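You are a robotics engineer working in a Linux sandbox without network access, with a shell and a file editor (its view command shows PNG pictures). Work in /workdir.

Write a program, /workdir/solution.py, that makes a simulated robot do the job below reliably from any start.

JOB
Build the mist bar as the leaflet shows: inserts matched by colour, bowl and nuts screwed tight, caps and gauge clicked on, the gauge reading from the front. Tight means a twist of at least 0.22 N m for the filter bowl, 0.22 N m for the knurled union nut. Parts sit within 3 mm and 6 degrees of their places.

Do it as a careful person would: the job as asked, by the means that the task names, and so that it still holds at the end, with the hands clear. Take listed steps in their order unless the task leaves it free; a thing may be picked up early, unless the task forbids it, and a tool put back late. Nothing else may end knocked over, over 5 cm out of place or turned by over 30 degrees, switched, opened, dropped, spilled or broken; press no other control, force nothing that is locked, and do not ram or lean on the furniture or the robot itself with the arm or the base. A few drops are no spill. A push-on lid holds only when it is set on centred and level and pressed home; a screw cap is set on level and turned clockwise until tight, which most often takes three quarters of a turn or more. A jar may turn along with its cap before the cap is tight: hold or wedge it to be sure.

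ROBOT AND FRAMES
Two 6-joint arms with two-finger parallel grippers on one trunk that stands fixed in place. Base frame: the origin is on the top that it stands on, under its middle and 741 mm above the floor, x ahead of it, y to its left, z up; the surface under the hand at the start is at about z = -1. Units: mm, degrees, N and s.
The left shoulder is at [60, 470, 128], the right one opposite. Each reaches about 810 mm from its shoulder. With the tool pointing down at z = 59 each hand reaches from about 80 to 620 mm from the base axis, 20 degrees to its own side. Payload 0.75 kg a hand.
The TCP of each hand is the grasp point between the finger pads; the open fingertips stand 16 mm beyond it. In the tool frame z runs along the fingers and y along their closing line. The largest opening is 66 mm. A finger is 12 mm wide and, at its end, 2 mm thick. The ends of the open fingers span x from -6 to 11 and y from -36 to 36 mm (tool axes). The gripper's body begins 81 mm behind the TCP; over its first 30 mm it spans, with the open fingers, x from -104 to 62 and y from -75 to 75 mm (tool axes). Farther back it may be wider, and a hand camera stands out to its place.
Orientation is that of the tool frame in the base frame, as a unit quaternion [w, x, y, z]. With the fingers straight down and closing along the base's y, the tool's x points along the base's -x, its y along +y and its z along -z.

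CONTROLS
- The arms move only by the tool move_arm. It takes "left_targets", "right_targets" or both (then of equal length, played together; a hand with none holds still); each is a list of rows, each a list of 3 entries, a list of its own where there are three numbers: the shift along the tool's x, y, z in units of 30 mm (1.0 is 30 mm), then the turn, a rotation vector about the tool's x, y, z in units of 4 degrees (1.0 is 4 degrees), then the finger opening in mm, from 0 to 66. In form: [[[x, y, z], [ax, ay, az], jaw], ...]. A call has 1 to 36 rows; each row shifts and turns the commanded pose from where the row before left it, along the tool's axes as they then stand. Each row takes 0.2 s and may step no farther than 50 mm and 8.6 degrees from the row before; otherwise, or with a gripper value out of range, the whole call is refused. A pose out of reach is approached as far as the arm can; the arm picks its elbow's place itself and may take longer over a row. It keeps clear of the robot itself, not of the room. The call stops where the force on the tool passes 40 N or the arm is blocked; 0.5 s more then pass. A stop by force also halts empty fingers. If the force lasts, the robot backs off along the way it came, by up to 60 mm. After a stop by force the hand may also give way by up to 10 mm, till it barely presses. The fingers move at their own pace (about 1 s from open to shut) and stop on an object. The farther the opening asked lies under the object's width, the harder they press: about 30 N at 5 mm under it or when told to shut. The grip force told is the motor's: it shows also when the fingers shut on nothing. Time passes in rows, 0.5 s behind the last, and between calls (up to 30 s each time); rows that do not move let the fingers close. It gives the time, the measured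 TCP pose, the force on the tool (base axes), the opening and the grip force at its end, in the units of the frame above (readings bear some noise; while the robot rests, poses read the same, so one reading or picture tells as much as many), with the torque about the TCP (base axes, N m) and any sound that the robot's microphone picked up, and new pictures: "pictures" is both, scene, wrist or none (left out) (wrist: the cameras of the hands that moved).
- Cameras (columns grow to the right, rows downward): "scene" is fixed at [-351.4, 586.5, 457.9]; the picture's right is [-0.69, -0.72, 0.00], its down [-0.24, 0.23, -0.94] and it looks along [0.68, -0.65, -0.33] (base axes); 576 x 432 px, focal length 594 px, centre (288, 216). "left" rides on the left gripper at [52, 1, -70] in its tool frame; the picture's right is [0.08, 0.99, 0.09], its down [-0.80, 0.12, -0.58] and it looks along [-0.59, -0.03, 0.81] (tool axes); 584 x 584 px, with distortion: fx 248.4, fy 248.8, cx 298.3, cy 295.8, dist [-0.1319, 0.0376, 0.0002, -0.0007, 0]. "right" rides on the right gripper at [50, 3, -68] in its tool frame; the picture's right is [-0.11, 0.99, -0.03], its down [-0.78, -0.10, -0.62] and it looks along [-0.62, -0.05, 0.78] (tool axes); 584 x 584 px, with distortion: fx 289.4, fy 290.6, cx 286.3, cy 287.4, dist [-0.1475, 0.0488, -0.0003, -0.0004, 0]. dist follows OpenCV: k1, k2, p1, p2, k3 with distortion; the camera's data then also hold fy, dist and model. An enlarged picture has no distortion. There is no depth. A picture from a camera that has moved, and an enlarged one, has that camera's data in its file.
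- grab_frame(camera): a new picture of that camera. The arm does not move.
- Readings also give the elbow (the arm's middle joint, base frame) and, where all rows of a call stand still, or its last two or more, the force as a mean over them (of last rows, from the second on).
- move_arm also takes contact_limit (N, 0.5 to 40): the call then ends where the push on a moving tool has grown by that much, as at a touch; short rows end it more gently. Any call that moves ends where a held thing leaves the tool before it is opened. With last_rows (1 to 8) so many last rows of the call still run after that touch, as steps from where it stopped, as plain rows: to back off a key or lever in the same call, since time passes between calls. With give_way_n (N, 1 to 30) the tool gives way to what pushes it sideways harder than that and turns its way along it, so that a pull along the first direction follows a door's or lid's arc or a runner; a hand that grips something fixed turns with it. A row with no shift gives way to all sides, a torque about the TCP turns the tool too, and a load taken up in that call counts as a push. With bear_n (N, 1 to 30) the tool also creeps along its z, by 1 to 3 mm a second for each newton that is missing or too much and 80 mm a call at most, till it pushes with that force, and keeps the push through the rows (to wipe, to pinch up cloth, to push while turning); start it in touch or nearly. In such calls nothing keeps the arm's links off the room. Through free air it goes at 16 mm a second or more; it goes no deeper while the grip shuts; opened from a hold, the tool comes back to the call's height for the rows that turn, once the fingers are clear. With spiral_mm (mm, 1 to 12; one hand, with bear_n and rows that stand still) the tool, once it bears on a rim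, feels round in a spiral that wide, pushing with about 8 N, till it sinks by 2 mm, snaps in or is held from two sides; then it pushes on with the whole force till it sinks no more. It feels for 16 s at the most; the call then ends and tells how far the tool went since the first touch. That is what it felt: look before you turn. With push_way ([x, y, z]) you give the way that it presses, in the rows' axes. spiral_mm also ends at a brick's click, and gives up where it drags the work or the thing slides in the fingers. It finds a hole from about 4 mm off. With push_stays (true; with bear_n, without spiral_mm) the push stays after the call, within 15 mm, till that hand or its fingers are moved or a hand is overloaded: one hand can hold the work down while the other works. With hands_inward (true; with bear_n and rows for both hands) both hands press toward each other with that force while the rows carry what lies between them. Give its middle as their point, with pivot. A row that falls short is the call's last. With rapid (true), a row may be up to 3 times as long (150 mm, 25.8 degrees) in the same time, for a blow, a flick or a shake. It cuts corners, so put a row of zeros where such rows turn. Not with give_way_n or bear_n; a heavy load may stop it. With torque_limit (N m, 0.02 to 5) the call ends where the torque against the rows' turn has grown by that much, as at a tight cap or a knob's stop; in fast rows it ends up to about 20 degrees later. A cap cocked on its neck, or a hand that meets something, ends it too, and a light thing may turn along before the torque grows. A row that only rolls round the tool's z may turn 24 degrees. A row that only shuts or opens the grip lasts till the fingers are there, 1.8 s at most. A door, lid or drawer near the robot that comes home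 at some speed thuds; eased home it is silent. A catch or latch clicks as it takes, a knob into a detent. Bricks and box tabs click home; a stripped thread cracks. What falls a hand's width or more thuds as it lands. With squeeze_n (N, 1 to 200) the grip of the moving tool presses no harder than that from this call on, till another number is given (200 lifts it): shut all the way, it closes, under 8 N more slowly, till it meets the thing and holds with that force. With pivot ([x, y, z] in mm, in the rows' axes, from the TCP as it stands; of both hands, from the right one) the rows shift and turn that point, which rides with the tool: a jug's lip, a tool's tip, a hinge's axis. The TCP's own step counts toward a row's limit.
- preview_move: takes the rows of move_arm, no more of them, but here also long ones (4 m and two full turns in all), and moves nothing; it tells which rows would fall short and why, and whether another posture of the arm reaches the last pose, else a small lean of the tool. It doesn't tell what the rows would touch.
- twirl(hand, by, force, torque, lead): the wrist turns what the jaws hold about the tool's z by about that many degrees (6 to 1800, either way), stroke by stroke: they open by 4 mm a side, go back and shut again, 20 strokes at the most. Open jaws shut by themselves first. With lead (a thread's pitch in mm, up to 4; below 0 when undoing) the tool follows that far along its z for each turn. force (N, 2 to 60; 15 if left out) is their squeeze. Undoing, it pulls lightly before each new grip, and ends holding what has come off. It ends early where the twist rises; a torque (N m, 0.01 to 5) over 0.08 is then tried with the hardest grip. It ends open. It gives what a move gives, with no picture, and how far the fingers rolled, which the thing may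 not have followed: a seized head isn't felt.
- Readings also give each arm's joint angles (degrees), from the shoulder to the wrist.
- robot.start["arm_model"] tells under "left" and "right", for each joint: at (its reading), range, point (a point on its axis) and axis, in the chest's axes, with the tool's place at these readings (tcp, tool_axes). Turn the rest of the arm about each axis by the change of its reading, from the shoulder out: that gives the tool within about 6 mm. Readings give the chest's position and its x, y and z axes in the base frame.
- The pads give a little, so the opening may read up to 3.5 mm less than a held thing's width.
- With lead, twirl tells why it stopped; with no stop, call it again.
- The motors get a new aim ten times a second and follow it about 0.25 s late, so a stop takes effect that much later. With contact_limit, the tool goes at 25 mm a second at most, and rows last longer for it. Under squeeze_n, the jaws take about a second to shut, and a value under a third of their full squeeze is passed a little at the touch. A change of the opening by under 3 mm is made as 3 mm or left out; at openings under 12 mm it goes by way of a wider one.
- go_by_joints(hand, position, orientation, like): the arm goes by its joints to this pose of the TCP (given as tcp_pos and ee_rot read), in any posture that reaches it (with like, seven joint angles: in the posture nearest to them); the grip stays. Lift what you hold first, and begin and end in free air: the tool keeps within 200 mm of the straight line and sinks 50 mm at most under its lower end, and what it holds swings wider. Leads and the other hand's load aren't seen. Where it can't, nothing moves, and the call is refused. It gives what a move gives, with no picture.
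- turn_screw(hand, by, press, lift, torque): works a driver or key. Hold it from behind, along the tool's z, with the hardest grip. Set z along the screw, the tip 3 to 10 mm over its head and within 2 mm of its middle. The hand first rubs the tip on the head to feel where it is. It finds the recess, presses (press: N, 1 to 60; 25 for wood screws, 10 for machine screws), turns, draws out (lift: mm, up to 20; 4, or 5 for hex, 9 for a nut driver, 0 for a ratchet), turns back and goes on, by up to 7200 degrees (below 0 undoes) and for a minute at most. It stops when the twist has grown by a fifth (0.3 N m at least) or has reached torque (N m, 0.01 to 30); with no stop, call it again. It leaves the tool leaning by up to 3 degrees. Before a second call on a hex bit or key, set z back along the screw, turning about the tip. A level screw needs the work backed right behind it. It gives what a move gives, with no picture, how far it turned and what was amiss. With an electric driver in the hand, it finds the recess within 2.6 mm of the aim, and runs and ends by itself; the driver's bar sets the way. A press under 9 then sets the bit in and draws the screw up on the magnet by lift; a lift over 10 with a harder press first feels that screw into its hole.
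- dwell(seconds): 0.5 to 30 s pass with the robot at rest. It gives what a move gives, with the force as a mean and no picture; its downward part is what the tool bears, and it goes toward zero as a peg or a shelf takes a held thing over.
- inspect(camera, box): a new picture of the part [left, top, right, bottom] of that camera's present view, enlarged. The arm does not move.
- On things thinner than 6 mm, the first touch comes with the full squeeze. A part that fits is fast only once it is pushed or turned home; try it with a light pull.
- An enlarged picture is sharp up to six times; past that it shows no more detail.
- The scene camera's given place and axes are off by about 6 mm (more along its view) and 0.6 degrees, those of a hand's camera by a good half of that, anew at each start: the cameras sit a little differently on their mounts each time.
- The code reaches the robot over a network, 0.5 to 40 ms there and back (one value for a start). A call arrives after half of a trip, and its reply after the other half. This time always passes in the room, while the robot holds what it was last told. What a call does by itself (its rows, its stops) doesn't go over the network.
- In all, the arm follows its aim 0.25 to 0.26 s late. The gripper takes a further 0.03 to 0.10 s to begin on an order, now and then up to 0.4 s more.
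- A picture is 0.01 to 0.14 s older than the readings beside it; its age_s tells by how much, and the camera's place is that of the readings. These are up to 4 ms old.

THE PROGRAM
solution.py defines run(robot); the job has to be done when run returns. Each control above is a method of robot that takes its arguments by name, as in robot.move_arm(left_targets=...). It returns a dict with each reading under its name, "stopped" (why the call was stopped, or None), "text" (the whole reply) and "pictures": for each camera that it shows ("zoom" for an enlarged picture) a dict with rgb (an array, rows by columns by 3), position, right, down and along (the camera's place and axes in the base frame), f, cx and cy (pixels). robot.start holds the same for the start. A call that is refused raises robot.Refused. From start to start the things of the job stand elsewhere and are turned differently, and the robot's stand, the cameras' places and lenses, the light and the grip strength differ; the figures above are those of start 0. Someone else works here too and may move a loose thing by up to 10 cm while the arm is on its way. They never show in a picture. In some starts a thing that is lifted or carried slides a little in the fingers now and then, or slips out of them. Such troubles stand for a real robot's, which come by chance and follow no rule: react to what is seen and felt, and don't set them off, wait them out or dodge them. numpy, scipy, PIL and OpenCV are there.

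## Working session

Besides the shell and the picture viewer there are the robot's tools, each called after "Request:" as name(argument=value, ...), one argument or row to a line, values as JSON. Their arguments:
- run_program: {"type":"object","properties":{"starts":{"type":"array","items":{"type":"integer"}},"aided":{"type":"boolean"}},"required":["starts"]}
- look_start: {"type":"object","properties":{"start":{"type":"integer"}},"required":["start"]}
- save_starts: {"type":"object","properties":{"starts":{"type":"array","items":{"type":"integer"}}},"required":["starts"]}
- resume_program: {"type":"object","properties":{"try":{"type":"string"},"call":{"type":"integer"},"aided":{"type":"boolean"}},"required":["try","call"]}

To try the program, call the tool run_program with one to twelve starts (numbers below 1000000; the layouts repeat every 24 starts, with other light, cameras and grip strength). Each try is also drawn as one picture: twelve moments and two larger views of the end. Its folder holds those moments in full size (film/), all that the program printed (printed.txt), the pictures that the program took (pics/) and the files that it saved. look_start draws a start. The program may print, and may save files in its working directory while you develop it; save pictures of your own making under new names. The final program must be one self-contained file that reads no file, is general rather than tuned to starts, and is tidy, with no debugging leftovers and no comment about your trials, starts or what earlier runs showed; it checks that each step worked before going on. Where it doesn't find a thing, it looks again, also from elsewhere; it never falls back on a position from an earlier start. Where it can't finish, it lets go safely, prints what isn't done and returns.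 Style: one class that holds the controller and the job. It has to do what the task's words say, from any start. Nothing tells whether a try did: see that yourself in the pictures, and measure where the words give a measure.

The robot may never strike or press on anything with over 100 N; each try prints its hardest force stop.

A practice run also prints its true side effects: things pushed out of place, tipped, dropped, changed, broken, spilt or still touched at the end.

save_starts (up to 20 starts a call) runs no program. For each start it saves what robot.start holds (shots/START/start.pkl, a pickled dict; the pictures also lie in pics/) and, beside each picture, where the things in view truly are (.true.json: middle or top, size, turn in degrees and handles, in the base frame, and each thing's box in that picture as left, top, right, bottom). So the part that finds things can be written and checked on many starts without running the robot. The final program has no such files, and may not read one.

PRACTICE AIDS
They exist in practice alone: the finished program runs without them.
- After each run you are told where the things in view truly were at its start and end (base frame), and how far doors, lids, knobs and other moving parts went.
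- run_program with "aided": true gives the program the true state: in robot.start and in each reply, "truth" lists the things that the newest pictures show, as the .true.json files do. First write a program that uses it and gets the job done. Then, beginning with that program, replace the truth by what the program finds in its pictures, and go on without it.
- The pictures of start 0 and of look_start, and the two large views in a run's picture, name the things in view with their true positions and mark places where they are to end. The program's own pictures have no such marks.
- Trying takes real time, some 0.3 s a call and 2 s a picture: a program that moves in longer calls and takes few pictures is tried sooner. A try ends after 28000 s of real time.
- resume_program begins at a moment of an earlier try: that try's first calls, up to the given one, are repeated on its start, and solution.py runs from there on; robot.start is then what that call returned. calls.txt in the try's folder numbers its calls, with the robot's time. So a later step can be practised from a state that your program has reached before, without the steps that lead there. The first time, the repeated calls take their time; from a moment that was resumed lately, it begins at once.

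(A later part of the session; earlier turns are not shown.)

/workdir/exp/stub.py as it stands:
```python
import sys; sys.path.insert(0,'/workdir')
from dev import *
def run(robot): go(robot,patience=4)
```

```bash
cd /workdir && cat src/60_search.py
```

```text
    # ------------------------------------------------------------------ finding things

    def on_plan(self, view, image):
        """A view's image laid out on the plan of the bench."""
        lens = np.array([[view.focal, 0, view.centre[0]], [0, view.focal, view.centre[1]], [0, 0, 1]])
        grid = np.array([[CELL, 0, PLAN_CORNER[0]], [0, CELL, PLAN_CORNER[1]], [0, 0, self.table], [0, 0, 1]])
        return cv2.warpPerspective(image, lens @ inverse(view.pose)[:3] @ grid, PLAN_SIZE, None,
                                   cv2.WARP_INVERSE_MAP | cv2.INTER_LINEAR, cv2.BORDER_REPLICATE)

    def lay_out(self, views):
        """Put views on the plan, leaving out the fingers, the far room and the known fixtures."""
        for view in views:
            rows, columns = view.rgb.shape[:2]
            steep = rays(view, np.dstack(np.meshgrid(np.linspace(0, columns, 60), np.linspace(0, rows, 60))))[..., 2]
            view.open = self.free_mask(view) * (cv2.resize(steep, (columns, rows)) < -0.45)
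            for points in self.fixtures:
                points = points[carried(inverse(view.pose), points)[:, 2] > 20]
                if len(points):
                    cv2.fillConvexPoly(view.open, cv2.convexHull(project(view, points).astype(np.int32)), 0)
            blur = 0.4 * CELL * view.focal / (view.pose[2, 3] - self.table)
            view.plan = self.on_plan(view, cv2.GaussianBlur(view.rgb, (0, 0), blur))
            view.covers, view.tones = self.on_plan(view, view.open * 255), {}

    def tone_map(self, views, tone, height, unseen=0.0):
        """For each cell at a height over the bench, how far the views agree that it has a tone."""
        total = np.zeros(PLAN_SIZE[::-1] + (2,), np.float32) + np.float32([90 * unseen, 90])
        for view in views:
            if tone not in view.tones:
                view.tones[tone] = np.dstack([tone_of(tone, view.plan) * view.covers, view.covers]).astype(np.uint8)
            part = height / (view.pose[2, 3] - self.table)
            lift = np.c_[np.eye(2) * (1 - part), (view.pose[:2, 3] - PLAN_CORNER) / CELL * part]
            weight = np.float32(view.focal / (view.pose[2, 3] - self.table)) ** 2
            total += cv2.warpAffine(view.tones[tone], lift, PLAN_SIZE) * weight
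        return total[..., 0] / total[..., 1]

    def cell_place(self, row, column, height=0.0):
        return np.r_[PLAN_CORNER + CELL * np.array([column, row]), self.table + height]

    def best_views(self, views, place, count=4):
        """The views that show a place largest."""
        def worth(view):
            pixels = project(view, place + box_corners([-8] * 3, [8] * 3)).round()
            column, row = np.clip(pixels, 0, np.array(view.open.shape[::-1]) - 1).astype(int).T
            return (view.open[row, column].mean() - 0.7) * view.focal / np.linalg.norm(view.pose[:3, 3] - place)
        return sorted([view for view in views if worth(view) > 0], key=worth, reverse=True)[:count]

    def find_bar(self, views):
        """Find the row of three coloured rings, and from it the bar's pose and the size of the kit."""
        rings = []
        for tone in TONES["insert"]:
            answer = cv2.filter2D(self.tone_map(views, tone, 47), -1, stencil("nut", 1.07, 0, 0))
            rings.append([(tone, self.cell_place(*cell)) for cell in peaks(answer, 5, 0.1)])
        best = 0.3
        for trio in product(*rings):
            for (first, a), (second, b), (third, c) in permutations(trio):
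                self.scale = np.linalg.norm(c - a) / (NECKS[4][1] - NECKS[2][1])
                if abs(self.scale - 1) > 0.15 or np.linalg.norm((a + c) / 2 - b) > 7:
                    continue
                heading = about_z(np.arctan2(*(c - a)[1::-1]))
                necks = [Record(kind=kind, tone=tone, parts=[],
                                pose=frame(heading, b + heading[:, 0] * (x - NECKS[3][1]) * self.scale))
                         for (kind, x), tone in zip(NECKS, (None, None, first, second, third))]
                score = self.fit(necks[2:] + necks[:2], views, freedoms((3, 3, 3), (0, 0, 0.02), 0.02), (8, 3, 1.5))
                if score > best:
                    best, self.necks, scale = score, necks, self.scale
        self.scale = scale if self.necks else 1.0
        return bool(self.necks)

    def find_rectangle(self, pale, sizes, yaws, place, distance):
        """The pose and size of the rectangle, within some distance of a place, that stands out most on a map."""
        best, cell, half = Record(score=-np.inf), 4.0, 180
        offsets = (np.arange(2 * half) - half) * cell
        far = np.hypot(*np.meshgrid(offsets, offsets)) > distance
        for yaw in yaws:
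            axes = about_z(yaw)[:2, :2]
            sampling = np.c_[axes * cell, place[:2] - PLAN_CORNER - axes.sum(1) * half * cell] / CELL
            turned = cv2.warpAffine(pale, sampling, (2 * half, 2 * half), flags=cv2.WARP_INVERSE_MAP | cv2.INTER_LINEAR)
            for size in sizes:
                cells = (np.array(size) / cell / 2).astype(int) * 2 + 1
                inner, outer = (cv2.boxFilter(turned, -1, tuple(cells + extra), normalize=False) for extra in (0, 8))
                answer = inner / cells.prod() - (outer - inner) / ((cells + 8).prod() - cells.prod()) - far
                row, column = np.unravel_index(answer.argmax(), answer.shape)
                if answer[row, column] > best.score:
                    middle = np.r_[place[:2] + axes @ offsets[[column, row]], self.table]
                    best = Record(score=answer[row, column], pose=frame(about_z(yaw), middle), size=np.array(size))
        return best

    def find_furniture(self, views):
        """Find the leaflet's stand behind the bar and the two boards, and note all that stands fixed."""
        pale = self.tone_map(views, "pale", 6, unseen=0.5)
        bar = self.necks[2].pose
        yaws = np.arctan2(bar[1, 0], bar[0, 0]) + np.arange(-30, 31, 1.5) * DEG
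        sizes = [(width, 0.46 * width) for width in range(364, 490, 16)]
        stand = self.find_rectangle(pale, sizes, yaws, carried(bar, (0, 330, 0)), 200)
        width, depth = stand.size
        ridge = (0.365 * width - depth / 2, min(0.64 * width, 295))
        section = np.vstack([np.linspace((side * (depth / 2 + 4), 0), ridge, 24) for side in (-1, 1)])
        tent = [(x, y, z) for x in np.linspace(-1, 1, 32) * (width / 2 + 5) for y, z in section]
        self.fixtures = [carried(stand.pose, tent)]
        self.fixtures += [carried(self.necks[0].pose, box_surface(*box, 4) * self.scale) for box in BAR_BOXES]
        self.fixtures += [lathe(ARM_BASE, 10) + arm.shoulder * (1, 1, 0) for arm in self.arms.values()]
        mast = lathe([(22, 110), (26, 500)], 10)
        self.fixtures += [lathe(MAST_BASE, 6), mast - np.outer(mast[:, 2] - 110, (MAST_LEAN, 0, 0))]
        for size in BOARD_SIZES:
            board = self.find_rectangle(pale, [np.array(size) * self.scale], np.arange(0, 180, 2) * DEG, bar[:3, 3], 560)
            board.corners = carried(board.pose, box_corners(np.r_[-board.size / 2, 0], np.r_[board.size / 2, 0]))
            cv2.fillConvexPoly(pale, cv2.convexHull(((board.corners[:, :2] - PLAN_CORNER) / CELL).astype(np.int32)), 0)
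            self.boards.append(board)
        self.on_boards = self.floor(np.dstack([self.cells, self.on_boards])) > self.table

    def floor(self, points, margin=3.0):
        """The height of the bench, or of a board on it, under points."""
        on_board = [(np.abs(carried(inverse(board.pose), points)[..., :2]) < board.size / 2 + margin).all(-1)
                    for board in self.boards]
        return self.table + np.any(on_board, 0) * BOARD_TOP * self.scale

    def resting(self, kind, tone, tilt, yaw, place):
        """A part that rests with its middle over a place."""
        thing = Record(kind=kind, tone=tone, pose=frame(about_z(yaw) @ about_y(tilt)))
        radii, heights = np.array(SHAPES[kind]).T * self.scale
        lowest = (heights * np.cos(tilt) - radii * np.sin(tilt)).min()
        thing.pose[:3, 3] = place - self.middle(thing) * (1, 1, 0) - UP * lowest
        return thing

    def guesses(self, views, region, kind, tone, tilt):
        """Parts at the places of a region where the views agree on the right tone in the right shape."""
        lying = 0 < tilt < np.pi
        level = self.middle(self.resting(kind, tone, tilt, 0, np.zeros(3)))[2] if tilt else TELLTALE[kind] * self.scale
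        choices, answers = [], []
        for support in np.array([0, BOARD_TOP, HOLDER_TOP][:3 if kind in ("seal", "gauge") else 2]) * self.scale:
            tones, likely = self.tone_map(views, tone, support + level), 0.6 + 0.4 * (self.on_boards == (support > 0))
            nozzle = 0.4 + 2 * self.tone_map(views, "dot", support + 21 * self.scale) if (kind, tilt) == ("cap", 0) else 1
            for yaw in np.arange(0, np.pi, np.pi / 10) if lying else [0]:
                choices.append((support, yaw))
                answers.append(cv2.filter2D(tones, -1, stencil(kind, self.scale, tilt, yaw)) * likely * nozzle)
        answers = np.array(answers) * region
        for row, column in peaks(answers.max(0), 5 if tilt else 20 if kind == "cap" else 8, 0.08):
            order = np.argsort(-answers[:, row, column])
            support, yaw = choices[order[0]]
            turns = 1 if not lying else 2 if kind in ("riser", "screen") else 8
            for extra in np.arange(turns) * 2 * np.pi / turns:
                guess = self.resting(kind, tone, tilt, yaw + extra, self.cell_place(row, column, support))
                guess.likeness = min(0.8, answers[order[0], row, column])
                yield guess

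    def overlap(self, a, b):
        """Whether two things claim the same room."""
        for one, another in ((a, b), (b, a)):
            axis = carried(another.pose, np.outer(np.linspace(0.1, 0.9, 5), UP) * self.height(another))
            x, y, z = carried(inverse(one.pose), axis).T
            near = np.hypot(x, y) < self.radius(one) + 0.4 * self.radius(another)
            if np.any(near & (z > -3) & (z < self.height(one) + 3)):
                return True
        return False

    def placed(self, but=None):
        """The necks, and the parts that rest at a known place."""
        held = [arm.load for arm in self.arms.values()] + [but]
        return self.necks + [part for part in self.parts
                             if part.pose is not None and not any(part is other for other in held)]

    @staticmethod
    def resting_freedom(part, shift, yaw):
        """How a resting part's pose may be off: one that lies may also be turned."""
        x, y, z = part.pose[:3, 2]
        return freedoms(shift, (0, 0.6 * yaw, yaw) if abs(z) < 0.9 else (0, 0, 0), axes=about_z(np.arctan2(y, x)))

    def doubt(self, guess):
        """What counts against a guess: that it doesn't stand, and that such a part was missed there before."""
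        misses = sum(np.linalg.norm(self.middle(guess) - place) < 15 for kind, place in self.misses if kind == guess.kind)
        return min(0.2, 0.03 * misses ** 2) + 0.06 * (guess.pose[2, 2] < 0.9)

    def weigh(self, views, guess):
        """Fit a guess to the views and note how much it is worth."""
        best = self.best_views(views, self.middle(guess))
        score = self.fit([guess], best, self.resting_freedom(guess, (4, 4, 4), 0.2), (8, 4, 2))
        guess.worth = score + 0.3 * guess.likeness - 0.08 * (len(best) < 2) - self.doubt(guess)
        return guess

    def confirm(self, guess, rivals):
        """Whether a closer picture bears out a doubtful guess, in its own pose or that of a rival at the same place."""
        place = self.middle(guess)
        view = self.look(self.point_at(place, 150, 0, 0), [guess], 16)
        upright = [self.resting(guess.kind, guess.tone, 0, 0, np.r_[place[:2], self.floor(place)] + offset)
                   for offset in circle(6, 0, np.arange(5) * 72 * DEG)]
        trials = [(other.pose, self.resting_freedom(other, (4, 4, 2), 0.15), 8, self.doubt(other))
                  for other in rivals + upright]
        return self.refit(guess, view, trials, 0.4)

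    def take_stock(self, views, place, distance):
        """Look around a place in these views for the parts that are missing: first for standing ones, then for any."""
        def missing():
            return {(part.kind, part.tone): part for part in self.parts if part.pose is None}

        def wanted(guess):
            return (guess.kind, guess.tone) in missing() and not any(self.overlap(guess, thing) for thing in self.placed())

        found, region = [], np.linalg.norm(self.cells - place[:2], axis=2) < distance
        region &= np.any([np.linalg.norm(self.cells - arm.shoulder[:2], axis=2) < 730 for arm in self.arms.values()], 0)
        for tilts, looks in ((slice(1), 0), (slice(1, None), 8)):
            found += [self.weigh(views, guess) for kind, tone in missing() for tilt in RESTS[kind][tilts]
                      for guess in self.guesses(views, region, kind, tone, tilt * DEG) if wanted(guess)]
            for guess in sorted(found, key=lambda guess: -guess.worth):
                if wanted(guess) and looks and 0.28 < guess.worth <= 0.58:
                    rivals = [other for other in found if (other.kind, other.tone) == (guess.kind, guess.tone)
                              and np.linalg.norm(self.middle(other) - self.middle(guess)) < 18]
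                    for other in rivals:
                        other.worth = 0
                    guess.worth, looks = float(self.confirm(guess, rivals)), looks - 1
                if wanted(guess) and guess.worth > 0.58:
                    missing()[guess.kind, guess.tone].pose = guess.pose

    def point_at(self, place, distance, lean, sway):
        """Point the nearer hand at a place, from this distance or from as much farther as keeps it clear."""
        arm = min(self.arms.values(), key=lambda arm: np.linalg.norm(arm.shoulder - place))
        x, y, _ = place - arm.shoulder
        lean += np.interp(np.hypot(x, y), (150, 450, 650), (-14, 0, 24))
        rotation = self.outlook(arm, -arm.side * np.arctan2(y, x) / DEG, 0, 0, lean, sway)[:3, :3]
        poses = [frame(rotation, place - rotation @ (10 - 0.15 * back, 0, back)) for back in np.arange(distance, 480, 40)]
        arm.jaw, obstacles = 66.0, self.obstacles()
        clear = (pose for pose in poses if self.clearance(arm, self.reachable(arm, pose), arm.jaw, obstacles) > 20)
        self.travel(arm, next(clear, poses[-1]))
        return arm

    def look_around(self, place, span):
        """Views of a patch of the bench from three sides."""
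        rim = place + circle(span, 20, np.arange(12) * np.pi / 6)
        views = [self.snap(self.point_at(place, 1.8 * span, *slant), rim) for slant in ((0, 20), (18, 0), (0, -20))]
        self.lay_out(views)
        return views

    def survey(self):
        """Picture the bench from above, calibrate the arms and find the bar, the furniture and the parts."""
        for arm in self.arms.values():
            self.swing(arm, [self.reachable(arm, self.raised(self.tool(arm), TRAVEL_HEIGHT)), self.parking(arm)])
        for change in np.array([(0, 0, 0, 0, 0), (8, -25, 30, 3, 0), (-7, -45, -30, 5, 0)]):
            for arm in self.arms.values():
                arm.jaw = 0.0
                for outlook in SURVEY + change:
                    self.swing(arm, [self.reachable(arm, self.outlook(arm, *outlook))])
                    self.survey_views.append(self.snap(arm))
                self.swing(arm, [self.parking(arm)])
            if self.calibrate() < 1.0:
                levels = self.landmarks[:, 2]
                self.table = float(np.median(levels[np.abs(levels + 4) < 12]))
                self.lay_out(self.survey_views)
                if self.find_bar(self.survey_views):
                    break
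        else:
            raise RuntimeError("the bar isn't found")
        self.find_furniture(self.survey_views)
        self.lay_out(self.survey_views)
        views = list(self.survey_views)
        for board in self.boards[::-1]:
            views += self.look_around(board.pose[:3, 3], 135)
        self.take_stock(views, self.necks[2].pose[:3, 3], 640)

    def search(self, kind):
        """Look for missing parts of a kind: around where one was seen last, then all over the bench."""
        def missing():
            return any(part.kind == kind and part.pose is None for part in self.parts)

        last = [place * (1, 1, 0) for missed, place in self.misses if missed == kind][-1:]
        ring = [place + offset for place in last for offset in circle(170, 0, np.arange(4) * np.pi / 2)]
        bench = [carried(self.necks[2].pose, (x, y, 0)) for x in (0, 240, -260, 470, -520) for y in (-130, 130)]
        for place, span in [(place, 135) for place in last] + [(place, 195) for place in ring + bench]:
            if missing():
                self.take_stock(self.look_around(place, span), place, span + 50)
        if missing():
            raise LookupError(f"a {kind} isn't found")
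```

```bash
cd /workdir && cat src/30_motion.py src/40_calib.py; cat dev.py
```

```text
class MistBarBuilder:
    """The controller of the two arms and the job that it does."""

    def __init__(self, robot):
        self.robot = robot
        self.reading = robot.start
        self.arms = {hand: self.describe_arm(hand) for hand in HANDS}
        self.forget_aims()
        self.survey_views = []
        self.matches = {}
        self.landmarks = np.zeros((0, 3))
        self.table = 0.0
        self.scale = 1.0
        self.necks, self.boards, self.fixtures = [], [], []
        self.parts = [Record(kind=kind, tone=tone, pose=None, neck=None, stuck=False)
                      for kind in TONES for tone in TONES[kind]]
        self.misses, self.clicked = [], False
        self.cells = PLAN_CORNER + CELL * np.dstack(np.meshgrid(*map(np.arange, PLAN_SIZE)))
        self.on_boards = np.zeros(PLAN_SIZE[::-1], bool)
        self.dice = np.random.default_rng(0).standard_normal((2000, 7))

    # ------------------------------------------------------------------ arms

    def describe_arm(self, hand):
        start = self.robot.start
        model, picture = start["arm_model"][hand], start["pictures"][hand]
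        mirror = np.sign(model["axis"][0][2])
        shoulder = np.round(np.add(model["point"][1], start["chest position"]))
        arm = Record(name=hand, shoulder=shoulder, side=np.sign(shoulder[1]), lens=picture, jaw=66.0, load=None,
                     grip=None, signs=np.array([mirror, 1, 1, mirror, 1, mirror]),
                     terms=np.zeros(len(CALIBRATION_SPREAD)))
        axes = Rotation.from_matrix(np.array([picture["right"], picture["down"], picture["along"]]).T).as_matrix()
        arm.mount = inverse(arm_chain(shoulder, self.joints(arm))[0]) @ frame(axes, picture["position"])
        return arm

    def other(self, arm):
        return self.arms["left" if arm.name == "right" else "right"]

    def joints(self, arm):
        """The motors' angles, made finer than they are read with the help of the read tool pose."""
        q = np.array(self.reading[arm.name + "_joint angles"])[JOINTS] * DEG * arm.signs
        rotation = Rotation.from_quat(np.roll(self.reading[arm.name + "_ee_rot"], -1)).as_matrix()
        pose = arm_chain(arm.shoulder, q)[0]
        error = np.r_[self.reading[arm.name + "_tcp_pos"] - pose[:3, 3], turn_of(rotation @ pose[:3, :3].T)]
        weight = np.array([1 / 70] * 3 + [1] * 3)
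        jacobian = arm_jacobian(arm.shoulder, q, pose[:3, 3]) * weight[:, None]
        return q + np.linalg.solve(jacobian.T @ jacobian + np.eye(6), jacobian.T @ (error * weight))

    @staticmethod
    def joint_error(arm, q):
        """How far the links stand from the motors' angles: fixed offsets and sag under their weight."""
        pose, points, axes = arm_chain(arm.shoulder, q)
        reach = pose[:3, 3] - 110 * pose[:3, 2] - points[1:5]
        lever = (axes[1:5, 0] * reach[:, 1] - axes[1:5, 1] * reach[:, 0]) / 300
        return arm.terms[:6] + np.r_[0, arm.terms[6:10] * lever, 0]

    def tool_at(self, arm, q):
        """The true tool pose at these motor angles."""
        return arm_chain(arm.shoulder, q + self.joint_error(arm, q))[0]

    def tool(self, arm):
        return self.tool_at(arm, self.joints(arm))

    def camera_at(self, arm, q):
        return self.tool_at(arm, q) @ arm.mount @ frame(turn(arm.terms[13:]), arm.terms[10:13])

    def motors_for(self, arm, pose):
        """Motor angles that truly bring the tool to a pose."""
        q = arm_joints(arm.shoulder, pose)
        return q - self.joint_error(arm, q - arm.terms[:6])

    @staticmethod
    def in_range(q, margin=0.0):
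        return bool(np.all(q > JOINT_LOW + margin) and np.all(q < JOINT_HIGH - margin))

    def opening(self, arm):
        return self.reading[arm.name + "_opening"]

    def push_on(self, arm):
        """The upward force on the tool."""
        return self.reading[arm.name + "_force"][2]

    def call(self, control, **arguments):
        reply = getattr(self.robot, control)(**arguments)
        if "clock" in reply:
            self.reading = reply
            self.clicked |= "snap" in str(reply.get("heard"))
        return reply

    @staticmethod
    def burden(arm, q):
        """For each joint, how much more of the arm's weight it bears than with the arm drawn in."""
        lever = np.linalg.norm((carried(arm_chain(arm.shoulder, q)[0], (0, 0, -110)) - arm.shoulder)[:2])
        return np.eye(6)[1] * (lever / 300 - 0.75)

    def friction(self, arm, q):
        return FRICTION + BURDEN_FRICTION * self.burden(arm, q)

    def rows_for(self, arm, aims):
        """The rows of move_arm that lead from the present aim through these, with steps that are too long split up."""
        poses = [arm_chain(arm.shoulder, q - BURDEN_DROOP * self.burden(arm, q))[0] for q in [arm.aim, *aims]]
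        rows = []
        for last, pose in zip(poses, poses[1:]):
            shift, twist = carried(inverse(last), pose[:3, 3]), turn_of(inverse(last) @ pose)
            count = int(max(np.linalg.norm(shift) / 49, np.linalg.norm(twist) / (8.5 * DEG))) + 1
            rows += [[(turn(-twist * k / count) @ shift / count / 30).round(6).tolist(),
                      (twist / count / (4 * DEG)).round(6).tolist(), float(arm.jaw)] for k in range(count)]
        return rows

    def play(self, arm, aims, free=True, **options):
        """Aim the motors at these angles in turn. Returns why the move was stopped, or None.

        In free air each joint ends within its friction of the aim, which keeps the aim's estimate true.
        """
        rows, start, expected = self.rows_for(arm, aims), self.tool(arm), self.joints(arm)
        for first in range(0, len(rows), 36):
            stopped = self.call("move_arm", **{arm.name + "_targets": rows[first:first + 36]}, **options)["stopped"]
            if stopped:
                self.forget_aims()
                if arm.load and "left the tool" in stopped:
                    self.lose_load(arm)
                return stopped
        for aim in aims:
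            band = self.friction(arm, aim)
            expected = np.clip(expected, aim - band, aim + band)
        trust = np.interp(np.linalg.norm(self.tool(arm)[:3, 3] - start[:3, 3]), (0, 100), (0.3, 0.7))
        arm.aim = aims[-1] + free * trust * (self.joints(arm) - expected)
        return None

    def forget_aims(self):
        """At the start and after a stop, the arms are commanded to where they stand."""
        for arm in self.arms.values():
            arm.aim = self.joints(arm) + BURDEN_DROOP * self.burden(arm, self.joints(arm))

    def paced(self, arm, corners, speed):
        """Motor angles, one set a row, along a path in joint space, eased in and out."""
        corners = np.array(corners)
        cost = [0.0]
        for a, b in zip(corners[:-1], corners[1:]):
            middle = (a + b) / 2
            rate = arm_jacobian(arm.shoulder, middle, arm_chain(arm.shoulder, middle)[0][:3, 3]) @ (b - a)
            cost.append(cost[-1] + max(np.linalg.norm(rate[:3]) / speed, np.linalg.norm(rate[3:]) / (7 * DEG),
                                       np.abs(b - a).max() / (10 * DEG), 1e-6))
        steps = np.r_[0.4, np.ones(max(0, int(np.ceil(cost[-1] - 1.3)))), 0.6, 0.3] if cost[-1] > 0.4 else np.ones(1)
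        marks = np.cumsum(steps) / steps.sum() * cost[-1]
        return list(np.array([np.interp(marks, cost, column) for column in corners.T]).T)

    def swing(self, arm, goals, speed=40.0):
        """Move along straight lines in joint space through these motor angles."""
        corners = [self.joints(arm)]
        for goal in goals:
            count = int(np.abs(goal - corners[-1]).max() / (3 * DEG)) + 2
            corners += list(np.linspace(corners[-1], goal, count)[1:])
        self.follow(arm, self.paced(arm, corners, speed) + [goals[-1]])

    def follow(self, arm, path, **options):
        """Move through motor angles, each joint's aim leading by as much as its friction holds it back.
        Returns whether a limit among the options ended the move."""
        last = self.joints(arm)
        lead, aims = arm.aim - last, []
        for q in path:
            band = self.friction(arm, q)
            lead = np.clip(lead + band * (q - last) / (0.08 * DEG), -band, band)
            aims += [q + lead] if aims or len(path) == 1 else [last + lead, q + lead]
            last = q
        stopped = aims and self.play(arm, aims, **options)
        if stopped and not options:
            raise RuntimeError(f"the {arm.name} arm was stopped")
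        return bool(stopped)

    def line(self, arm, start, goal, step):
        """Motor angles along a straight line of the tool, with shorter steps at its end."""
        shift, twist = goal[:3, 3] - start[:3, 3], turn_of(goal[:3, :3] @ start[:3, :3].T)
        count = int(max(np.linalg.norm(shift) / step, np.linalg.norm(twist) / (5 * DEG)))
        marks = np.cumsum(np.r_[np.ones(count), 0.7, 0.4, 0.2])
        return [self.motors_for(arm, frame(turn(twist * part) @ start[:3, :3], start[:3, 3] + shift * part))
                for part in marks / marks[-1]]

    def glide(self, arm, goal, step=15.0):
        self.follow(arm, self.line(arm, self.tool(arm), goal, step))

    def settle(self, arm, goal, point=(0, 0, 0), across=0.6, along=1.5, tries=8):
        """Nudge the joints till a point that rides with the tool is where the goal pose has it.
        Gives up where the arm doesn't follow, rather than lean on what holds it."""
        tolerance, strain = np.array([across, across, along] + [1.2 * DEG] * 3), np.zeros(3)
        for tries_left in range(tries, -1, -1):
            q, pose = self.joints(arm), self.tool(arm)
            miss = carried(goal, point) - carried(pose, point)
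            error = np.r_[miss, turn_of(goal[:3, :3] @ pose[:3, :3].T)] / tolerance
            if max(np.hypot(*error[:2]), *np.abs(error[2:])) < 1:
                return True
            strain += miss * (tries_left < tries)
            if not tries_left or self.push_on(arm) > 22 or np.linalg.norm(strain) > 20:
                return False
            slope = arm_jacobian(arm.shoulder, q, carried(pose, point)) / tolerance[:, None] * DEG
            self.follow(arm, [q + np.linalg.solve(slope.T @ slope + 0.2 * np.eye(6), slope.T @ error) * DEG])

    def set_jaw(self, arm, opening):
        arm.jaw = float(np.clip(opening, 0, 66))
        self.play(arm, [arm.aim] * 3, free=False)

    @staticmethod
    def outlook(arm, bearing, radius, roll, lean, sway, height=TRAVEL_HEIGHT):
        """A tool pose over the bench, given as in SURVEY."""
        heading = about_z(-arm.side * bearing * DEG)
        rotation = heading @ about_y(np.pi - lean * DEG) @ turn([sway * DEG, 0, 0]) @ about_z(-arm.side * roll * DEG)
        return frame(rotation, np.r_[arm.shoulder[:2], height] + heading[:, 0] * radius)

    # ------------------------------------------------------------------ pictures

    def snap(self, arm, points=None):
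        """An enlarged picture of a hand's camera that holds these points, or of all ahead of the fingers."""
        lens, q = arm.lens, self.joints(arm)
        size = np.array(lens["rgb"].shape[1::-1])
        low, high = np.array([-0.85, -1.3]), np.array([0.85, 0.4])
        if points is not None:
            flat = project(Record(pose=self.camera_at(arm, q), focal=1.0, centre=0.0), points)
            low, high = np.clip(flat.min(0), -1.6, 1.6), np.clip(flat.max(0), -1.6, 1.6)
        corners = np.array(list(product(*zip(low, high))))
        square = (corners ** 2).sum(1, keepdims=True)
        pixels = corners * (1 + lens["dist"][0] * square + lens["dist"][1] * square ** 2) * lens["f"]
        pixels += [lens["cx"], lens["cy"]]
        first = np.clip(pixels.min(0), 0, size - 60)
        box = np.r_[first, np.clip(pixels.max(0), first + 60, size)]
        picture = self.call("inspect", camera=arm.name, box=[int(v) for v in box])["pictures"]["zoom"]
        return Record(arm=arm, q=q, pose=self.camera_at(arm, q), tool=self.tool_at(arm, q), jaw=self.opening(arm),
                      rgb=np.ascontiguousarray(picture["rgb"], np.uint8), focal=float(picture["f"]),
                      centre=np.array([picture["cx"], picture["cy"]]) - 0.5, held=[])

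    # ------------------------------------------------------------------ calibration

    @staticmethod
    def find_features(view):
        grey = cv2.cvtColor(view.rgb, cv2.COLOR_RGB2GRAY)
        lit = cv2.erode((cv2.GaussianBlur(grey, (0, 0), 2) > 30).astype(np.uint8), np.ones((9, 9), np.uint8))
        keys, codes = cv2.SIFT_create(1200, contrastThreshold=0.012).detectAndCompute(grey, lit)
        view.spots = np.array([key.pt for key in keys]).reshape(-1, 2) - 0.25
        view.codes = np.sqrt(codes / codes.sum(1, keepdims=True)) if keys else np.zeros((0, 128), np.float32)

    @staticmethod
    def match_features(a, b):
        """Index pairs of features that look alike in two views and like no other."""
        if min(len(a.codes), len(b.codes)) < 10:
            return np.zeros((0, 2), int)
        likeness = a.codes @ b.codes.T
        own, best = np.arange(len(likeness)), likeness.argmax(1)
        top = likeness[own, best]
        mutual = likeness.max(0)[best] <= top
        likeness[own, best] = 0
        return np.c_[own, best][mutual & (1 - top < 0.6 * (1 - likeness.max(1)))]

    def link_features(self, tolerance):
        """Chain the matches that agree with the views' poses. Returns points and their sightings."""
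        views = self.survey_views
        first = np.cumsum([0] + [len(view.spots) for view in views])
        ray = np.vstack([rays(view, view.spots) for view in views])
        flat = np.vstack([(view.spots - view.centre) / view.focal for view in views])
        eye = np.array([view.pose[:3, 3] for view in views])
        links = []
        for (i, j), pairs in self.matches.items():
            pairs = pairs + first[[i, j]]
            normal = unit(np.cross(eye[j] - eye[i], ray[pairs[:, 0]]))
            pairs = pairs[np.abs((normal * ray[pairs[:, 1]]).sum(1)) < tolerance]
            pairs = pairs[np.linalg.norm(flat[pairs[:, 0]] - flat[pairs[:, 1]], axis=1) > 0.02]
            if tolerance > DEG:
                if len(pairs) < 12:
                    continue
                good = cv2.findEssentialMat(flat[pairs[:, 0]], flat[pairs[:, 1]], np.eye(3), cv2.RANSAC,
                                            0.99, 0.004, 100)[1]
                pairs = pairs[good.ravel() > 0] if good is not None and good.sum() >= 12 else pairs[:0]
            links.append(pairs)
        links = np.vstack(links)
        label = connected_components(coo_matrix((np.ones(len(links)), links.T), (len(ray), len(ray))), False)[1]
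        owner = np.repeat(np.arange(len(views)), np.diff(first))
        linked = np.unique(links)
        linked = linked[np.argsort(label[linked], kind="stable")]
        points, sightings = [], []
        for track in np.split(linked, np.flatnonzero(np.diff(label[linked])) + 1):
            if len(set(owner[track])) < len(track) or (ray[track] @ ray[track].T).min() > np.cos(9 * DEG):
< truncated lines 282-284 >
...).min() > np.cos(1.5 * tolerance)
            if agree and np.linalg.norm(point) < 1500:
                sightings += [(owner[k], len(points), *flat[k]) for k in track]
                points.append(point)
        return np.array(points), np.array(sightings)

    def set_terms(self, terms):
        """Take these calibration terms for both arms and give the survey's camera poses under them."""
        for arm, own in zip(self.arms.values(), terms.reshape(2, -1)):
            arm.terms = own.copy()
        for view in self.survey_views:
            view.pose, view.tool = self.camera_at(view.arm, view.q), self.tool_at(view.arm, view.q)
        return np.array([view.pose for view in self.survey_views])

    def adjust_bundle(self, points, sightings, blur):
        """Least squares over the calibration terms and the points; blur is the first tolerance in pixels."""
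        seen_by, seen = sightings[:, :2].astype(int).T
        spread = np.tile(CALIBRATION_SPREAD, 2)
        terms = np.concatenate([arm.terms for arm in self.arms.values()])
        count, focal = len(self.survey_views), 330.0
        for step in range(14):
            if step % 5 == 0:
                back = np.linalg.inv(self.set_terms(terms))
                nudges = np.array([back @ self.set_terms(terms + nudge) for nudge in np.diag(spread) * 1e-4])
                effect = nudges[:, :, [0, 1, 2, 2, 0, 1], [3, 3, 3, 1, 2, 0]].reshape(len(terms), -1).T / spread * 1e4
            poses = self.set_terms(terms)[seen_by]
            local = np.einsum("nji,nj->ni", poses[:, :3, :3], points[seen] - poses[:, :3, 3])
            depth = np.maximum(local[:, 2:], 20)
            miss = (local[:, :2] / depth - sightings[:, 2:]) * focal
            error = np.linalg.norm(miss, axis=1)
            tolerance = max(0.7, blur * 0.6 ** step)
            weight = 1 / np.hypot(tolerance, error) / np.hypot(1, error / (3 * tolerance))
            slope = np.concatenate([np.tile(np.eye(2), (len(local), 1, 1)), -(local[:, :2] / depth)[..., None]], 2)
            slope *= (focal * weight / depth[:, 0])[:, None, None]
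            by_pose = np.concatenate([-slope, np.cross(slope, local[:, None])], 2)
            by_point = slope @ poses[:, :3, :3].transpose(0, 2, 1)
            miss *= weight[:, None]
            pose_block, pose_pull = np.zeros((count, 6, 6)), np.zeros((count, 6))
            point_block, point_pull = np.tile(1e-4 * np.eye(3), (len(points), 1, 1)), np.zeros((len(points), 3))
            np.add.at(pose_block, seen_by, by_pose.transpose(0, 2, 1) @ by_pose)
            np.add.at(pose_pull, seen_by, np.einsum("nij,ni->nj", by_pose, miss))
            np.add.at(point_block, seen, by_point.transpose(0, 2, 1) @ by_point)
            np.add.at(point_pull, seen, np.einsum("nij,ni->nj", by_point, miss))
            mixed = np.zeros((len(points), 3, count, 6))
            mixed[seen, :, seen_by] = by_point.transpose(0, 2, 1) @ by_pose
            mixed = (mixed.reshape(-1, 6 * count) @ effect).reshape(len(points), 3, -1)
            ease = np.linalg.inv(point_block)
            eased = (ease @ mixed).reshape(-1, len(terms))
            normal = effect.T @ block_diag(*pose_block) @ effect - mixed.reshape(eased.shape).T @ eased
            pull = effect.T @ pose_pull.ravel() - eased.T @ point_pull.ravel()
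            change = -np.linalg.solve(normal + np.diag(25 / spread ** 2), pull + 25 * terms / spread ** 2)
            terms = terms + change
            points = points - np.einsum("nij,nj->ni", ease, point_pull + mixed @ change)
        self.set_terms(terms)
        self.landmarks = points[np.bincount(seen, error < 1.2, len(points)) >= 3]
        return float(np.median(error))

    def calibrate(self):
        """Find the joints' offsets and the cameras' true mounts from the survey's pictures."""
        views = self.survey_views
        rough = not self.matches
        for view in views:
            if not hasattr(view, "codes"):
                self.find_features(view)
        middles = [on_level(view, np.array(view.rgb.shape[1::-1]) / 2, self.table) for view in views]
        for i, j in combinations(range(len(views)), 2):
            if (i, j) not in self.matches and np.linalg.norm(middles[i] - middles[j]) < 480:
                self.matches[i, j] = self.match_features(views[i], views[j])
        if rough:
            self.adjust_bundle(*self.link_features(10 * DEG), 30.0)
        return self.adjust_bundle(*self.link_features(0.6 * DEG), 3.0)
"""development wrapper: logging, state saving, offline replay"""
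import os
os.environ['OPENBLAS_NUM_THREADS']='1'; os.environ['OMP_NUM_THREADS']='1'
import pickle, time, glob, json, sys
from mist import *
np.set_printoptions(precision=2,suppress=True,linewidth=200)
_out=[None]
def P(*a):
    if _out[0] is None: _out[0]=open('out.txt','w')
    print(*a,file=_out[0]); _out[0].flush()
class Logged:
    def __init__(s,robot):
        s._r=robot; s.start=robot.start; s.Refused=robot.Refused; s.f=open('log.pkl','wb'); s.n=0; s.rec('start',{},robot.start)
    def rec(s,name,kw,r):
        d={k:v for k,v in r.items() if k!='pictures'}
        d['pictures']={c:{k:v for k,v in p.items() if k!='rgb'} for c,p in r.get('pictures',{}).items()}
        pickle.dump((s.n,name,kw,d),s.f); s.f.flush()
    def __getattr__(s,name):
        def f(**kw):
            s.n+=1
            try: r=getattr(s._r,name)(**kw)
            except s.Refused as e:
                s.rec(name,kw,{'refused':str(e)}); raise
            s.rec(name,kw,r); return r
        return f
def readlog(run):
    L=[];f=open(run+'/log.pkl','rb')
    while True:
        try: L.append(pickle.load(f))
        except Exception: break
    cnt={}
    for n,name,kw,r in L:
        for c,p in r.get('pictures',{}).items():
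            if c not in cnt: cnt[c]=iter(sorted(glob.glob(f'{run}/pics/*_{c}.png'),key=lambda x:int(os.path.basename(x).split('_')[0])))
            p['file']=next(cnt[c],None)
    return L
class Diverged(BaseException): pass
class Replay:
    class Refused(Exception): pass
    def __init__(s,run,strict=False):
        s.L=readlog(run); s.n=0; s.start=s.load(s.L[0][3]); s.strict=strict
    def load(s,r):
        r=dict(r); r['pictures']={c:dict(p,rgb=cv2.imread(p['file'])[:,:,::-1]) for c,p in r['pictures'].items()}; return r
    def __getattr__(s,name):
        def f(**kw):
            s.n+=1
            if s.n>=len(s.L) or s.L[s.n][1]!=name: raise Diverged(s.n)
            if 'refused' in s.L[s.n][3]: raise s.Refused(s.L[s.n][3]['refused'])
            return s.load(s.L[s.n][3])
        return f
def fits(run):
    run='/workdir/runs/'+run; f={n:r['pictures']['zoom']['file'] for n,_,_,r in readlog(run) if 'zoom' in r.get('pictures',{})}; h=open(run+'/fits/all.pkl','rb')
    while True:
        try: r=pickle.load(h)
        except EOFError: return
        r.load=lambda r=r:setattr(r.view,'rgb',np.ascontiguousarray(cv2.imread(f[r.n])[:,:,::-1])) or r.view; yield r
def truth(start):
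    T={}
    for c in('scene','left','right'):
        for t in json.load(open(f'/workdir/shots/{start%24}/pics/000_{c}.true.json'))['things']: T[t['name'],tuple(t['centre'])]=t
    return list(T.values())
def save_state(b,path,views=False):
    d={k:v for k,v in b.__dict__.items() if k not in('robot','reading','cells') and not callable(v)}
    if not views: d['survey_views']=[]; d['matches']={}
    pickle.dump(d,open(path,'wb'))
def load_state(b,path):
    b.__dict__.update(pickle.load(open(path,'rb'))); b.cells=PLAN_CORNER+CELL*np.dstack(np.meshgrid(*map(np.arange,PLAN_SIZE)))
    if getattr(b,'boards',0): b.on_boards=b.floor(np.dstack([b.cells,b.cells[...,0]*0]))>b.table
def extra(r): return {k:v for k,v in r.items() if not k.startswith(('left_','right_','chest','left joints','right joints')) and k not in('text','pictures','truth','clock') and v is not None}
def resumed(robot,state,cls=None):
    b=(cls or MistBarBuilder).__new__(cls or MistBarBuilder); b.robot=Logged(robot); b.dice=np.random.default_rng(0).standard_normal((2000,7)); load_state(b,state)
    b.call('dwell',seconds=0.5)
    return b
def cube(c,r): return np.array(c)+np.array([[1,0,0],[-1,0,0],[0,1,0],[0,-1,0],[0,0,1],[0,0,-1]])*r*1.2
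def F(v,d=1): return ','.join(f'{x:.{d}f}' for x in np.ravel(v))
class Traced(MistBarBuilder):
    def p(s,*a): P(s.robot.n,*a)
    def fit(s,things,views,freedom,reaches=(6.,2.),hiding=()):
        who=sys._getframe(1).f_code.co_name; t=things[0]; m=s.middle(t); ax=t.pose[:3,2].copy()
        sc=super().fit(things,views,freedom,reaches,hiding)
        s.last_scores.append(sc)
        if who not in('take_stock','find_bar','weigh','refit','score'): s.report(who,things,views,hiding,m,ax,sc)
        return sc
    last_scores=[]
    def refit(s,t,view,trials,*a):
        who=sys._getframe(1).f_code.co_name.replace('fit_on_neck','fitted'); m=s.middle(t); ax=t.pose[:3,2].copy(); Traced.last_scores=[]
        ok=super().refit(t,view,trials,*a); L=s.last_scores; k=int(np.argmax([a-b[3] for a,b in zip(L,trials)]))
        s.report(who,[t],[view],s.neighbours(t),m,ax,L[k],f'#{k} [{F(L[:3],2)}'+(f' {max(L[3:]):.2f}' if L[3:] else '')+']'+('' if ok else ' NO')); return ok
    def report(s,who,things,views,hiding,m,ax,sc,more=''):
            t=things[0]
            v=views[-1]; R=v.tool[:3,:3]
            s.p(' ',who.replace('measure_',''),t.kind,f'{sc:.2f} d',F((s.middle(t)-m)@R),'r',F(np.cross(ax,t.pose[:3,2])@R[:,:2]/DEG),'at',F(t.pose[:3,3]),more)
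            sys.path.insert(0,'/workdir/tools'); from draw import draw
            os.makedirs('fits',exist_ok=True); k=0
            while os.path.exists(f'fits/{s.robot.n}_{k}.jpg'): k+=1
            cv2.imwrite(f'fits/{s.robot.n}_{k}.jpg',draw(s,v,things,hiding,size=300,margin=1.5))
            lite=lambda T:[Record(kind=t.kind,pose=t.pose.copy(),tone=getattr(t,'tone',None)) for t in T]
            pickle.dump(Record(n=s.robot.n,who=who,scale=s.scale,score=sc,things=lite(things),hiding=lite(hiding),view=Record(**{a:b for a,b in vars(v).items() if a in('pose','tool','jaw','focal','centre','held')})),open('fits/all.pkl','ab'))
    def call(s,control,**kw):
        r=super().call(control,**kw)
        if r.get('stopped') or r.get('heard'): s.p('  !',str(r.get('stopped'))[:90],r.get('heard'))
        if s.trail is not None: s.trail.append(s.watch())
        return r
    trail=None
    def press(s,arm,goal,*a,**k):
        s.watch=lambda:f'{s.tool(arm)[2,3]-goal[2,3]:.1f}/{s.push_on(arm):.0f}'; s.trail=[s.watch()]
        try: return super().press(arm,goal,*a,**k)
        finally: s.p('  press',' '.join(s.trail),'xy',F(s.tool(arm)[:2,3]-goal[:2,3])); s.trail=None
    def stroke(s,arm,part,neck,tilt,spins,drags):
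        q=s.joints(arm)[5]; s.watch=lambda:((s.joints(arm)[5]-q)/DEG,s.twist_on(arm,part),np.linalg.norm((carried(s.tool(arm),PINCH)-neck.pose[:3,3])[:2]),s.opening(arm)); s.trail=[s.watch()]
        spin,most=super().stroke(arm,part,neck,tilt,spins,drags); T=np.array(s.trail); s.trail=None
        if most>.15 or spin>spins[1]+2*DEG: s.p('  tighten',' '.join(f'{a:.0f}/{t:.2f}' for a,t,_,_ in T[-14:]),f'drift {T[:,2].max():.1f} o {T[0,3]}>{T[-1,3]} drag {np.median(drags):.2f}')
        return spin,most
    def settle(s,arm,goal,point=(0,0,0),**kw):
        ok=super().settle(arm,goal,point,**kw)
        if not ok: s.p('  unsettled',sys._getframe(1).f_code.co_name,F(carried(s.tool(arm),point)-carried(goal,point)),F(turn_of(s.tool(arm)@inverse(goal))/DEG),'F',F(s.reading[arm.name+'_force'],0))
        return ok
    def close_on(s,arm,part,*a):
        try: return super().close_on(arm,part,*a)
        finally:
            if sys._getframe(1).f_code.co_name=='pick': s.p('  shut',f'{s.opening(arm)-s.width(part):.1f}',s.reading[arm.name+'_gripper_force'])
    def plan_move(s,part,neck):
        t=time.process_time(); m=super().plan_move(part,neck)
        s.p('  plan',m.arm.name,f'{wrapped(np.arctan2(m.grip[0,2],m.grip[2,2])-np.pi)/DEG:.0f}','' if m.last else F(m.goal[:3,3],0),f'{time.process_time()-t:.0f}s'); return m
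    def read_needle(s,view,g):
        a=g.pose[:3,0].copy(); ok=super().read_needle(view,g); s.p('  needle',ok,f'{np.cross(a,g.pose[:3,0])[2]/DEG:.1f} off {np.cross(s.seat_of(g,s.necks[1])[:3,0],g.pose[:3,0])[2]/DEG:.1f}'); return ok
    def plan_strokes(s,*a):
        r=super().plan_strokes(*a); s.p('  strokes',r[0].name,r[1],F(r[2]/DEG,0)); return r
    def take_stock(s,*a):
        parts=s.parts; miss=[p for p in parts if p.pose is None]; super().take_stock(*a)
        s.p('stock',len(miss),'missing',[p.kind for p in parts if p.pose is None],[f'{p.kind} {F(s.middle(p),0)} t{np.arccos(p.pose[2,2].clip(-1,1))/DEG:.0f}' for p in miss if p.pose is not None and (len(miss)<16 or p.pose[2,2]<.9)])
    def survey(s):
        super().survey(); s.p('survey scale',f'{s.scale:.3f} table {s.table:.1f} necks',F(s.necks[0].pose[:3,3]),F(s.necks[4].pose[:3,3]),[k.tone for k in s.necks[2:]],f'{time.time()-s.t0:.0f}s')
    def do_step(s,kind,neck):
        save_state(s,f's{s.robot.n}.pkl'); s.p('STEP',kind,[k is neck for k in s.necks].index(True),f'{time.time()-s.t0:.0f}s')
        try: return super().do_step(kind,neck)
        except Exception as e:
            s.p('SETBACK',repr(e)); s.fails+=1
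            if type(e) not in(RuntimeError,LookupError): P(0,'TRACE',__import__('traceback').format_exc()[-700:].replace('\n',' | ')); raise Halt()
            if s.fails>s.patience: raise Halt()
            raise
    def recover(s,kind,neck):
        save_state(s,f's{s.robot.n}.pkl')
        try: super().recover(kind,neck); s.p('recovered',[p.kind for p in neck.parts])
        except Exception as e:
            s.p('SETBACK',repr(e),'in recover'); s.fails+=1
            if type(e) not in(RuntimeError,LookupError): P(0,'TRACE',__import__('traceback').format_exc()[-700:].replace('\n',' | ')); raise Halt()
            if s.fails>s.patience: raise Halt()
            raise
class Halt(BaseException): pass
def revive(robot,run,call):
    b=Traced.__new__(Traced); b.robot=Logged(robot); b.reading=robot.start; b.t0=time.time(); b.patience=99; b.fails=0
    load_state(b,f'/workdir/runs/{run}/s{call}.pkl'); b.robot.n=call; b.survey=lambda:None; b.clicked=False
    if 'clock' not in b.reading: b.call('dwell',seconds=0.5)
    return b
def near_truth(b,arm,place,r=40):
    T=b.robot.grab_frame(camera=arm.name).get('truth'); T=T if isinstance(T,list) else sum(T.values(),[])
    return ' '.join(f"{t['name'].split()[-1]}:{F(t['centre'],0)}" for t in T if 'centre' in t and np.linalg.norm(np.array(t['centre'][:2])-place[:2])<r)
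def go(robot,resume=None,patience=99,prep=None):
    b=revive(robot,*resume) if resume else Traced(Logged(robot))
    b.t0=time.time(); b.patience=patience; b.fails=0
    if prep: prep(b)
    try: b.build()
    except Halt: pass
    finally: b.p('END',len(b.steps_left()) if b.necks else '-',f'{time.time()-b.t0:.0f}s clock',b.reading['clock']); save_state(b,'end.pkl')
```

```bash
cd /workdir && cat tools/t_stock.py; cat tools/sum.py; cat tools/res.sh; cat tools/ed.py
```

```text
"""replay a run's survey up to take_stock, cache it, then list the guesses against truth"""
import sys; sys.path.insert(0,'/workdir/tools')
from label import *
class Loose(Replay):
    """replay that follows the log picture by picture"""
    def __getattr__(s,name):
        def f(**kw):
            if name=='inspect':
                s.n+=1
                while s.L[s.n][1]!='inspect': s.n+=1
                return s.load(s.L[s.n][3])
            k=s.n+1
            while s.L[k][1]!='inspect': k+=1
            while 'clock' not in s.L[k][3]: k-=1
            return dict(s.L[k][3],pictures={},stopped=None)
        return f
def surveyed(run):
    f=f'/workdir/runs/{run}/survey.pkl'
    if not os.path.exists(f):
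        b=MistBarBuilder(Loose('/workdir/runs/'+run)); b.take_stock=lambda v,*a:setattr(b,'V',v); b.survey(); b.survey_views=[]
        for v in b.V: v.tones={}; v.codes=None
        save_state(b,f)
    return blank(f)
if __name__=='__main__':
  for run in sys.argv[1:]:
    b=surveyed(run); n=int(run.split('start')[1]); T=[t for t in truth(n) if t['name'] in KIND]; G=[]; f=b.fit; t0=time.time()
    def spy(th,*a): th[0].at=b.middle(th[0]); th[0].score=f(th,*a); G.append(th[0]); return th[0].score
    good=lambda g:any(KIND[t['name']]==g.kind and np.linalg.norm((b.middle(g)-t['centre'])*(1,1,.3))<14 and abs(abs(g.pose[2,2])-abs(np.cos(t['tilt']*DEG)))<.4 for t in T)
    C=[]; b.fit=spy; b.confirm=lambda g,R:C.append(g) or [setattr(g,'pose',r.pose) for r in R if good(r)]!=[]; b.take_stock(b.V,b.necks[2].pose[:3,3],640)
    def s(g): return f'{g.score:.2f}/{g.likeness:.2f}'.replace('0.','.')
    print(run,f'{time.time()-t0:.0f}s looks',len(C),' '.join(p.kind[:3]+('-MISSING' if p.pose is None else s(g)+('' if good(p) else '-WRONG')) for p in b.parts for g in [next((g for g in G if g.pose is p.pose),None)] if g is None or g.worth<.65 or g.worth==1 or not good(p)))
    print('    false:',' '.join(f"{g.kind}{np.arccos(g.pose[2,2].clip(-1,1))/DEG:.0f}:{s(g)}@{next((l.kind for l in b.placed() if b.overlap(l,g)),F(b.middle(g),0))}" for g in sorted(G,key=lambda g:-g.worth) if not good(g) and g.worth>.45)[:160],flush=True)
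    if os.environ.get('V'): print('   ',[f'{s(g)} {F(g.at,0)}>{F(b.middle(g),0)}' for g in G if g.kind=='cap' and g.pose[2,2]>.9][:8],[F(t['centre'],0) for t in T if KIND[t['name']]=='cap'],b.table)
import sys,re,glob
import numpy as np
for run in [r for a in sys.argv[1:] for r in sorted(glob.glob(f'/workdir/runs/{a}' if '_' in a else f'/workdir/runs/{a}_*'))]:
    L=open(run+'/out.txt').read().splitlines(); o=[]; prev=None; steps=[]
    for l in L:
        w=l.split(); n,k=w[0],w[1]
        if k=='STEP': steps.append([w[2][:3]+w[3],int(n),0]); continue
        cur=steps[-1][0] if steps else ''
        if k=='press': steps[-1][2]+=1
        elif k in('locate','grip','neck','fitted','confirm'):
            if k=='locate' and prev==(n,k): continue
            d=np.array(w[5].split(','),float); r=np.array(w[7].split(','),float)
            if k=='confirm':
                if float(w[3])>.3: o.append(f'{n} conf {w[2]} {w[3]}')
            elif float(w[3])<.3 or abs(d).max()>2.5 or abs(r).max()>3: o.append(f'{n} {k} {w[2][:3]} {w[3]} d{w[5]} r{w[7]}'+(' '+w[10] if w[10:] else '')+' NO'*(w[-1]=='NO'))
        elif k=='unsettled':
            if np.abs(np.array(w[3].split(','),float)/(1,1,2)).max()>1.3: o.append(f'{n} uns {w[2]} {w[3]}')
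        elif k=='tighten': o.append(f'{n} T {cur} '+' '.join(w[2:][-8:-4]))
        elif k=='!':
            if 'torque grew' not in l: o.append(f'{n} '+('snap' if l.endswith('None snap') else ' '.join(w[2:])[:90]))
        elif k=='SETBACK': o.append(f'\n   {n} SETBACK {cur} '+l.split('(',1)[1][:90])
        elif k=='stock':
            if not l.endswith(' []') or not steps: o.append(l[:120].replace("missing [] ",""))
        elif k=='survey': o.append('scale '+w[3])
        elif k in('END','TRACE','recovered'): o.append(l)
        prev=(n,k)
    print('==',run.split('/')[-1],' '.join(f'{s}@{n}'+(f'x{p}' if p>dict(sea=2,bow=3,nut=3).get(s[:3],1) else '') for s,n,p in steps)); print('  ','; '.join(o))
#!/bin/sh
# res.sh RUN CALL [patience] : solution.py that resumes;  res.sh : plain stub
cd /workdir
if [ -z "$1" ]; then cp exp/stub.py solution.py; else
printf "import sys; sys.path.insert(0,'/workdir')\nfrom dev import *\ndef run(robot): go(robot,('$1',$2),patience=${3:-4})\n" > solution.py; fi
import subprocess,atexit; atexit.register(lambda:subprocess.run('/workdir/build.sh'))
def sub(p,*prs):
    p='/workdir/'+p if '/' in p or p.endswith('.py') else __import__('glob').glob(f'/workdir/src/{p}*')[0]; s=open(p).read()
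    for a,b in prs:
        assert a in s,(p,a); s=s.replace(a,b)
    open(p,'w').write(s)
def method(name,text):
    import glob,re
    for p in glob.glob('/workdir/src/*.py'):
        s=open(p).read(); m=re.search(r'(    @staticmethod\n)?    def '+name+r'\(.*?(?=\n    def |\n    @|\n    # ---|\n\ndef |\Z)',s,re.S)
        if m: open(p,'w').write(s[:m.start()]+text.strip('\n')+'\n'+s[m.end():]); return
    raise KeyError(name)
```

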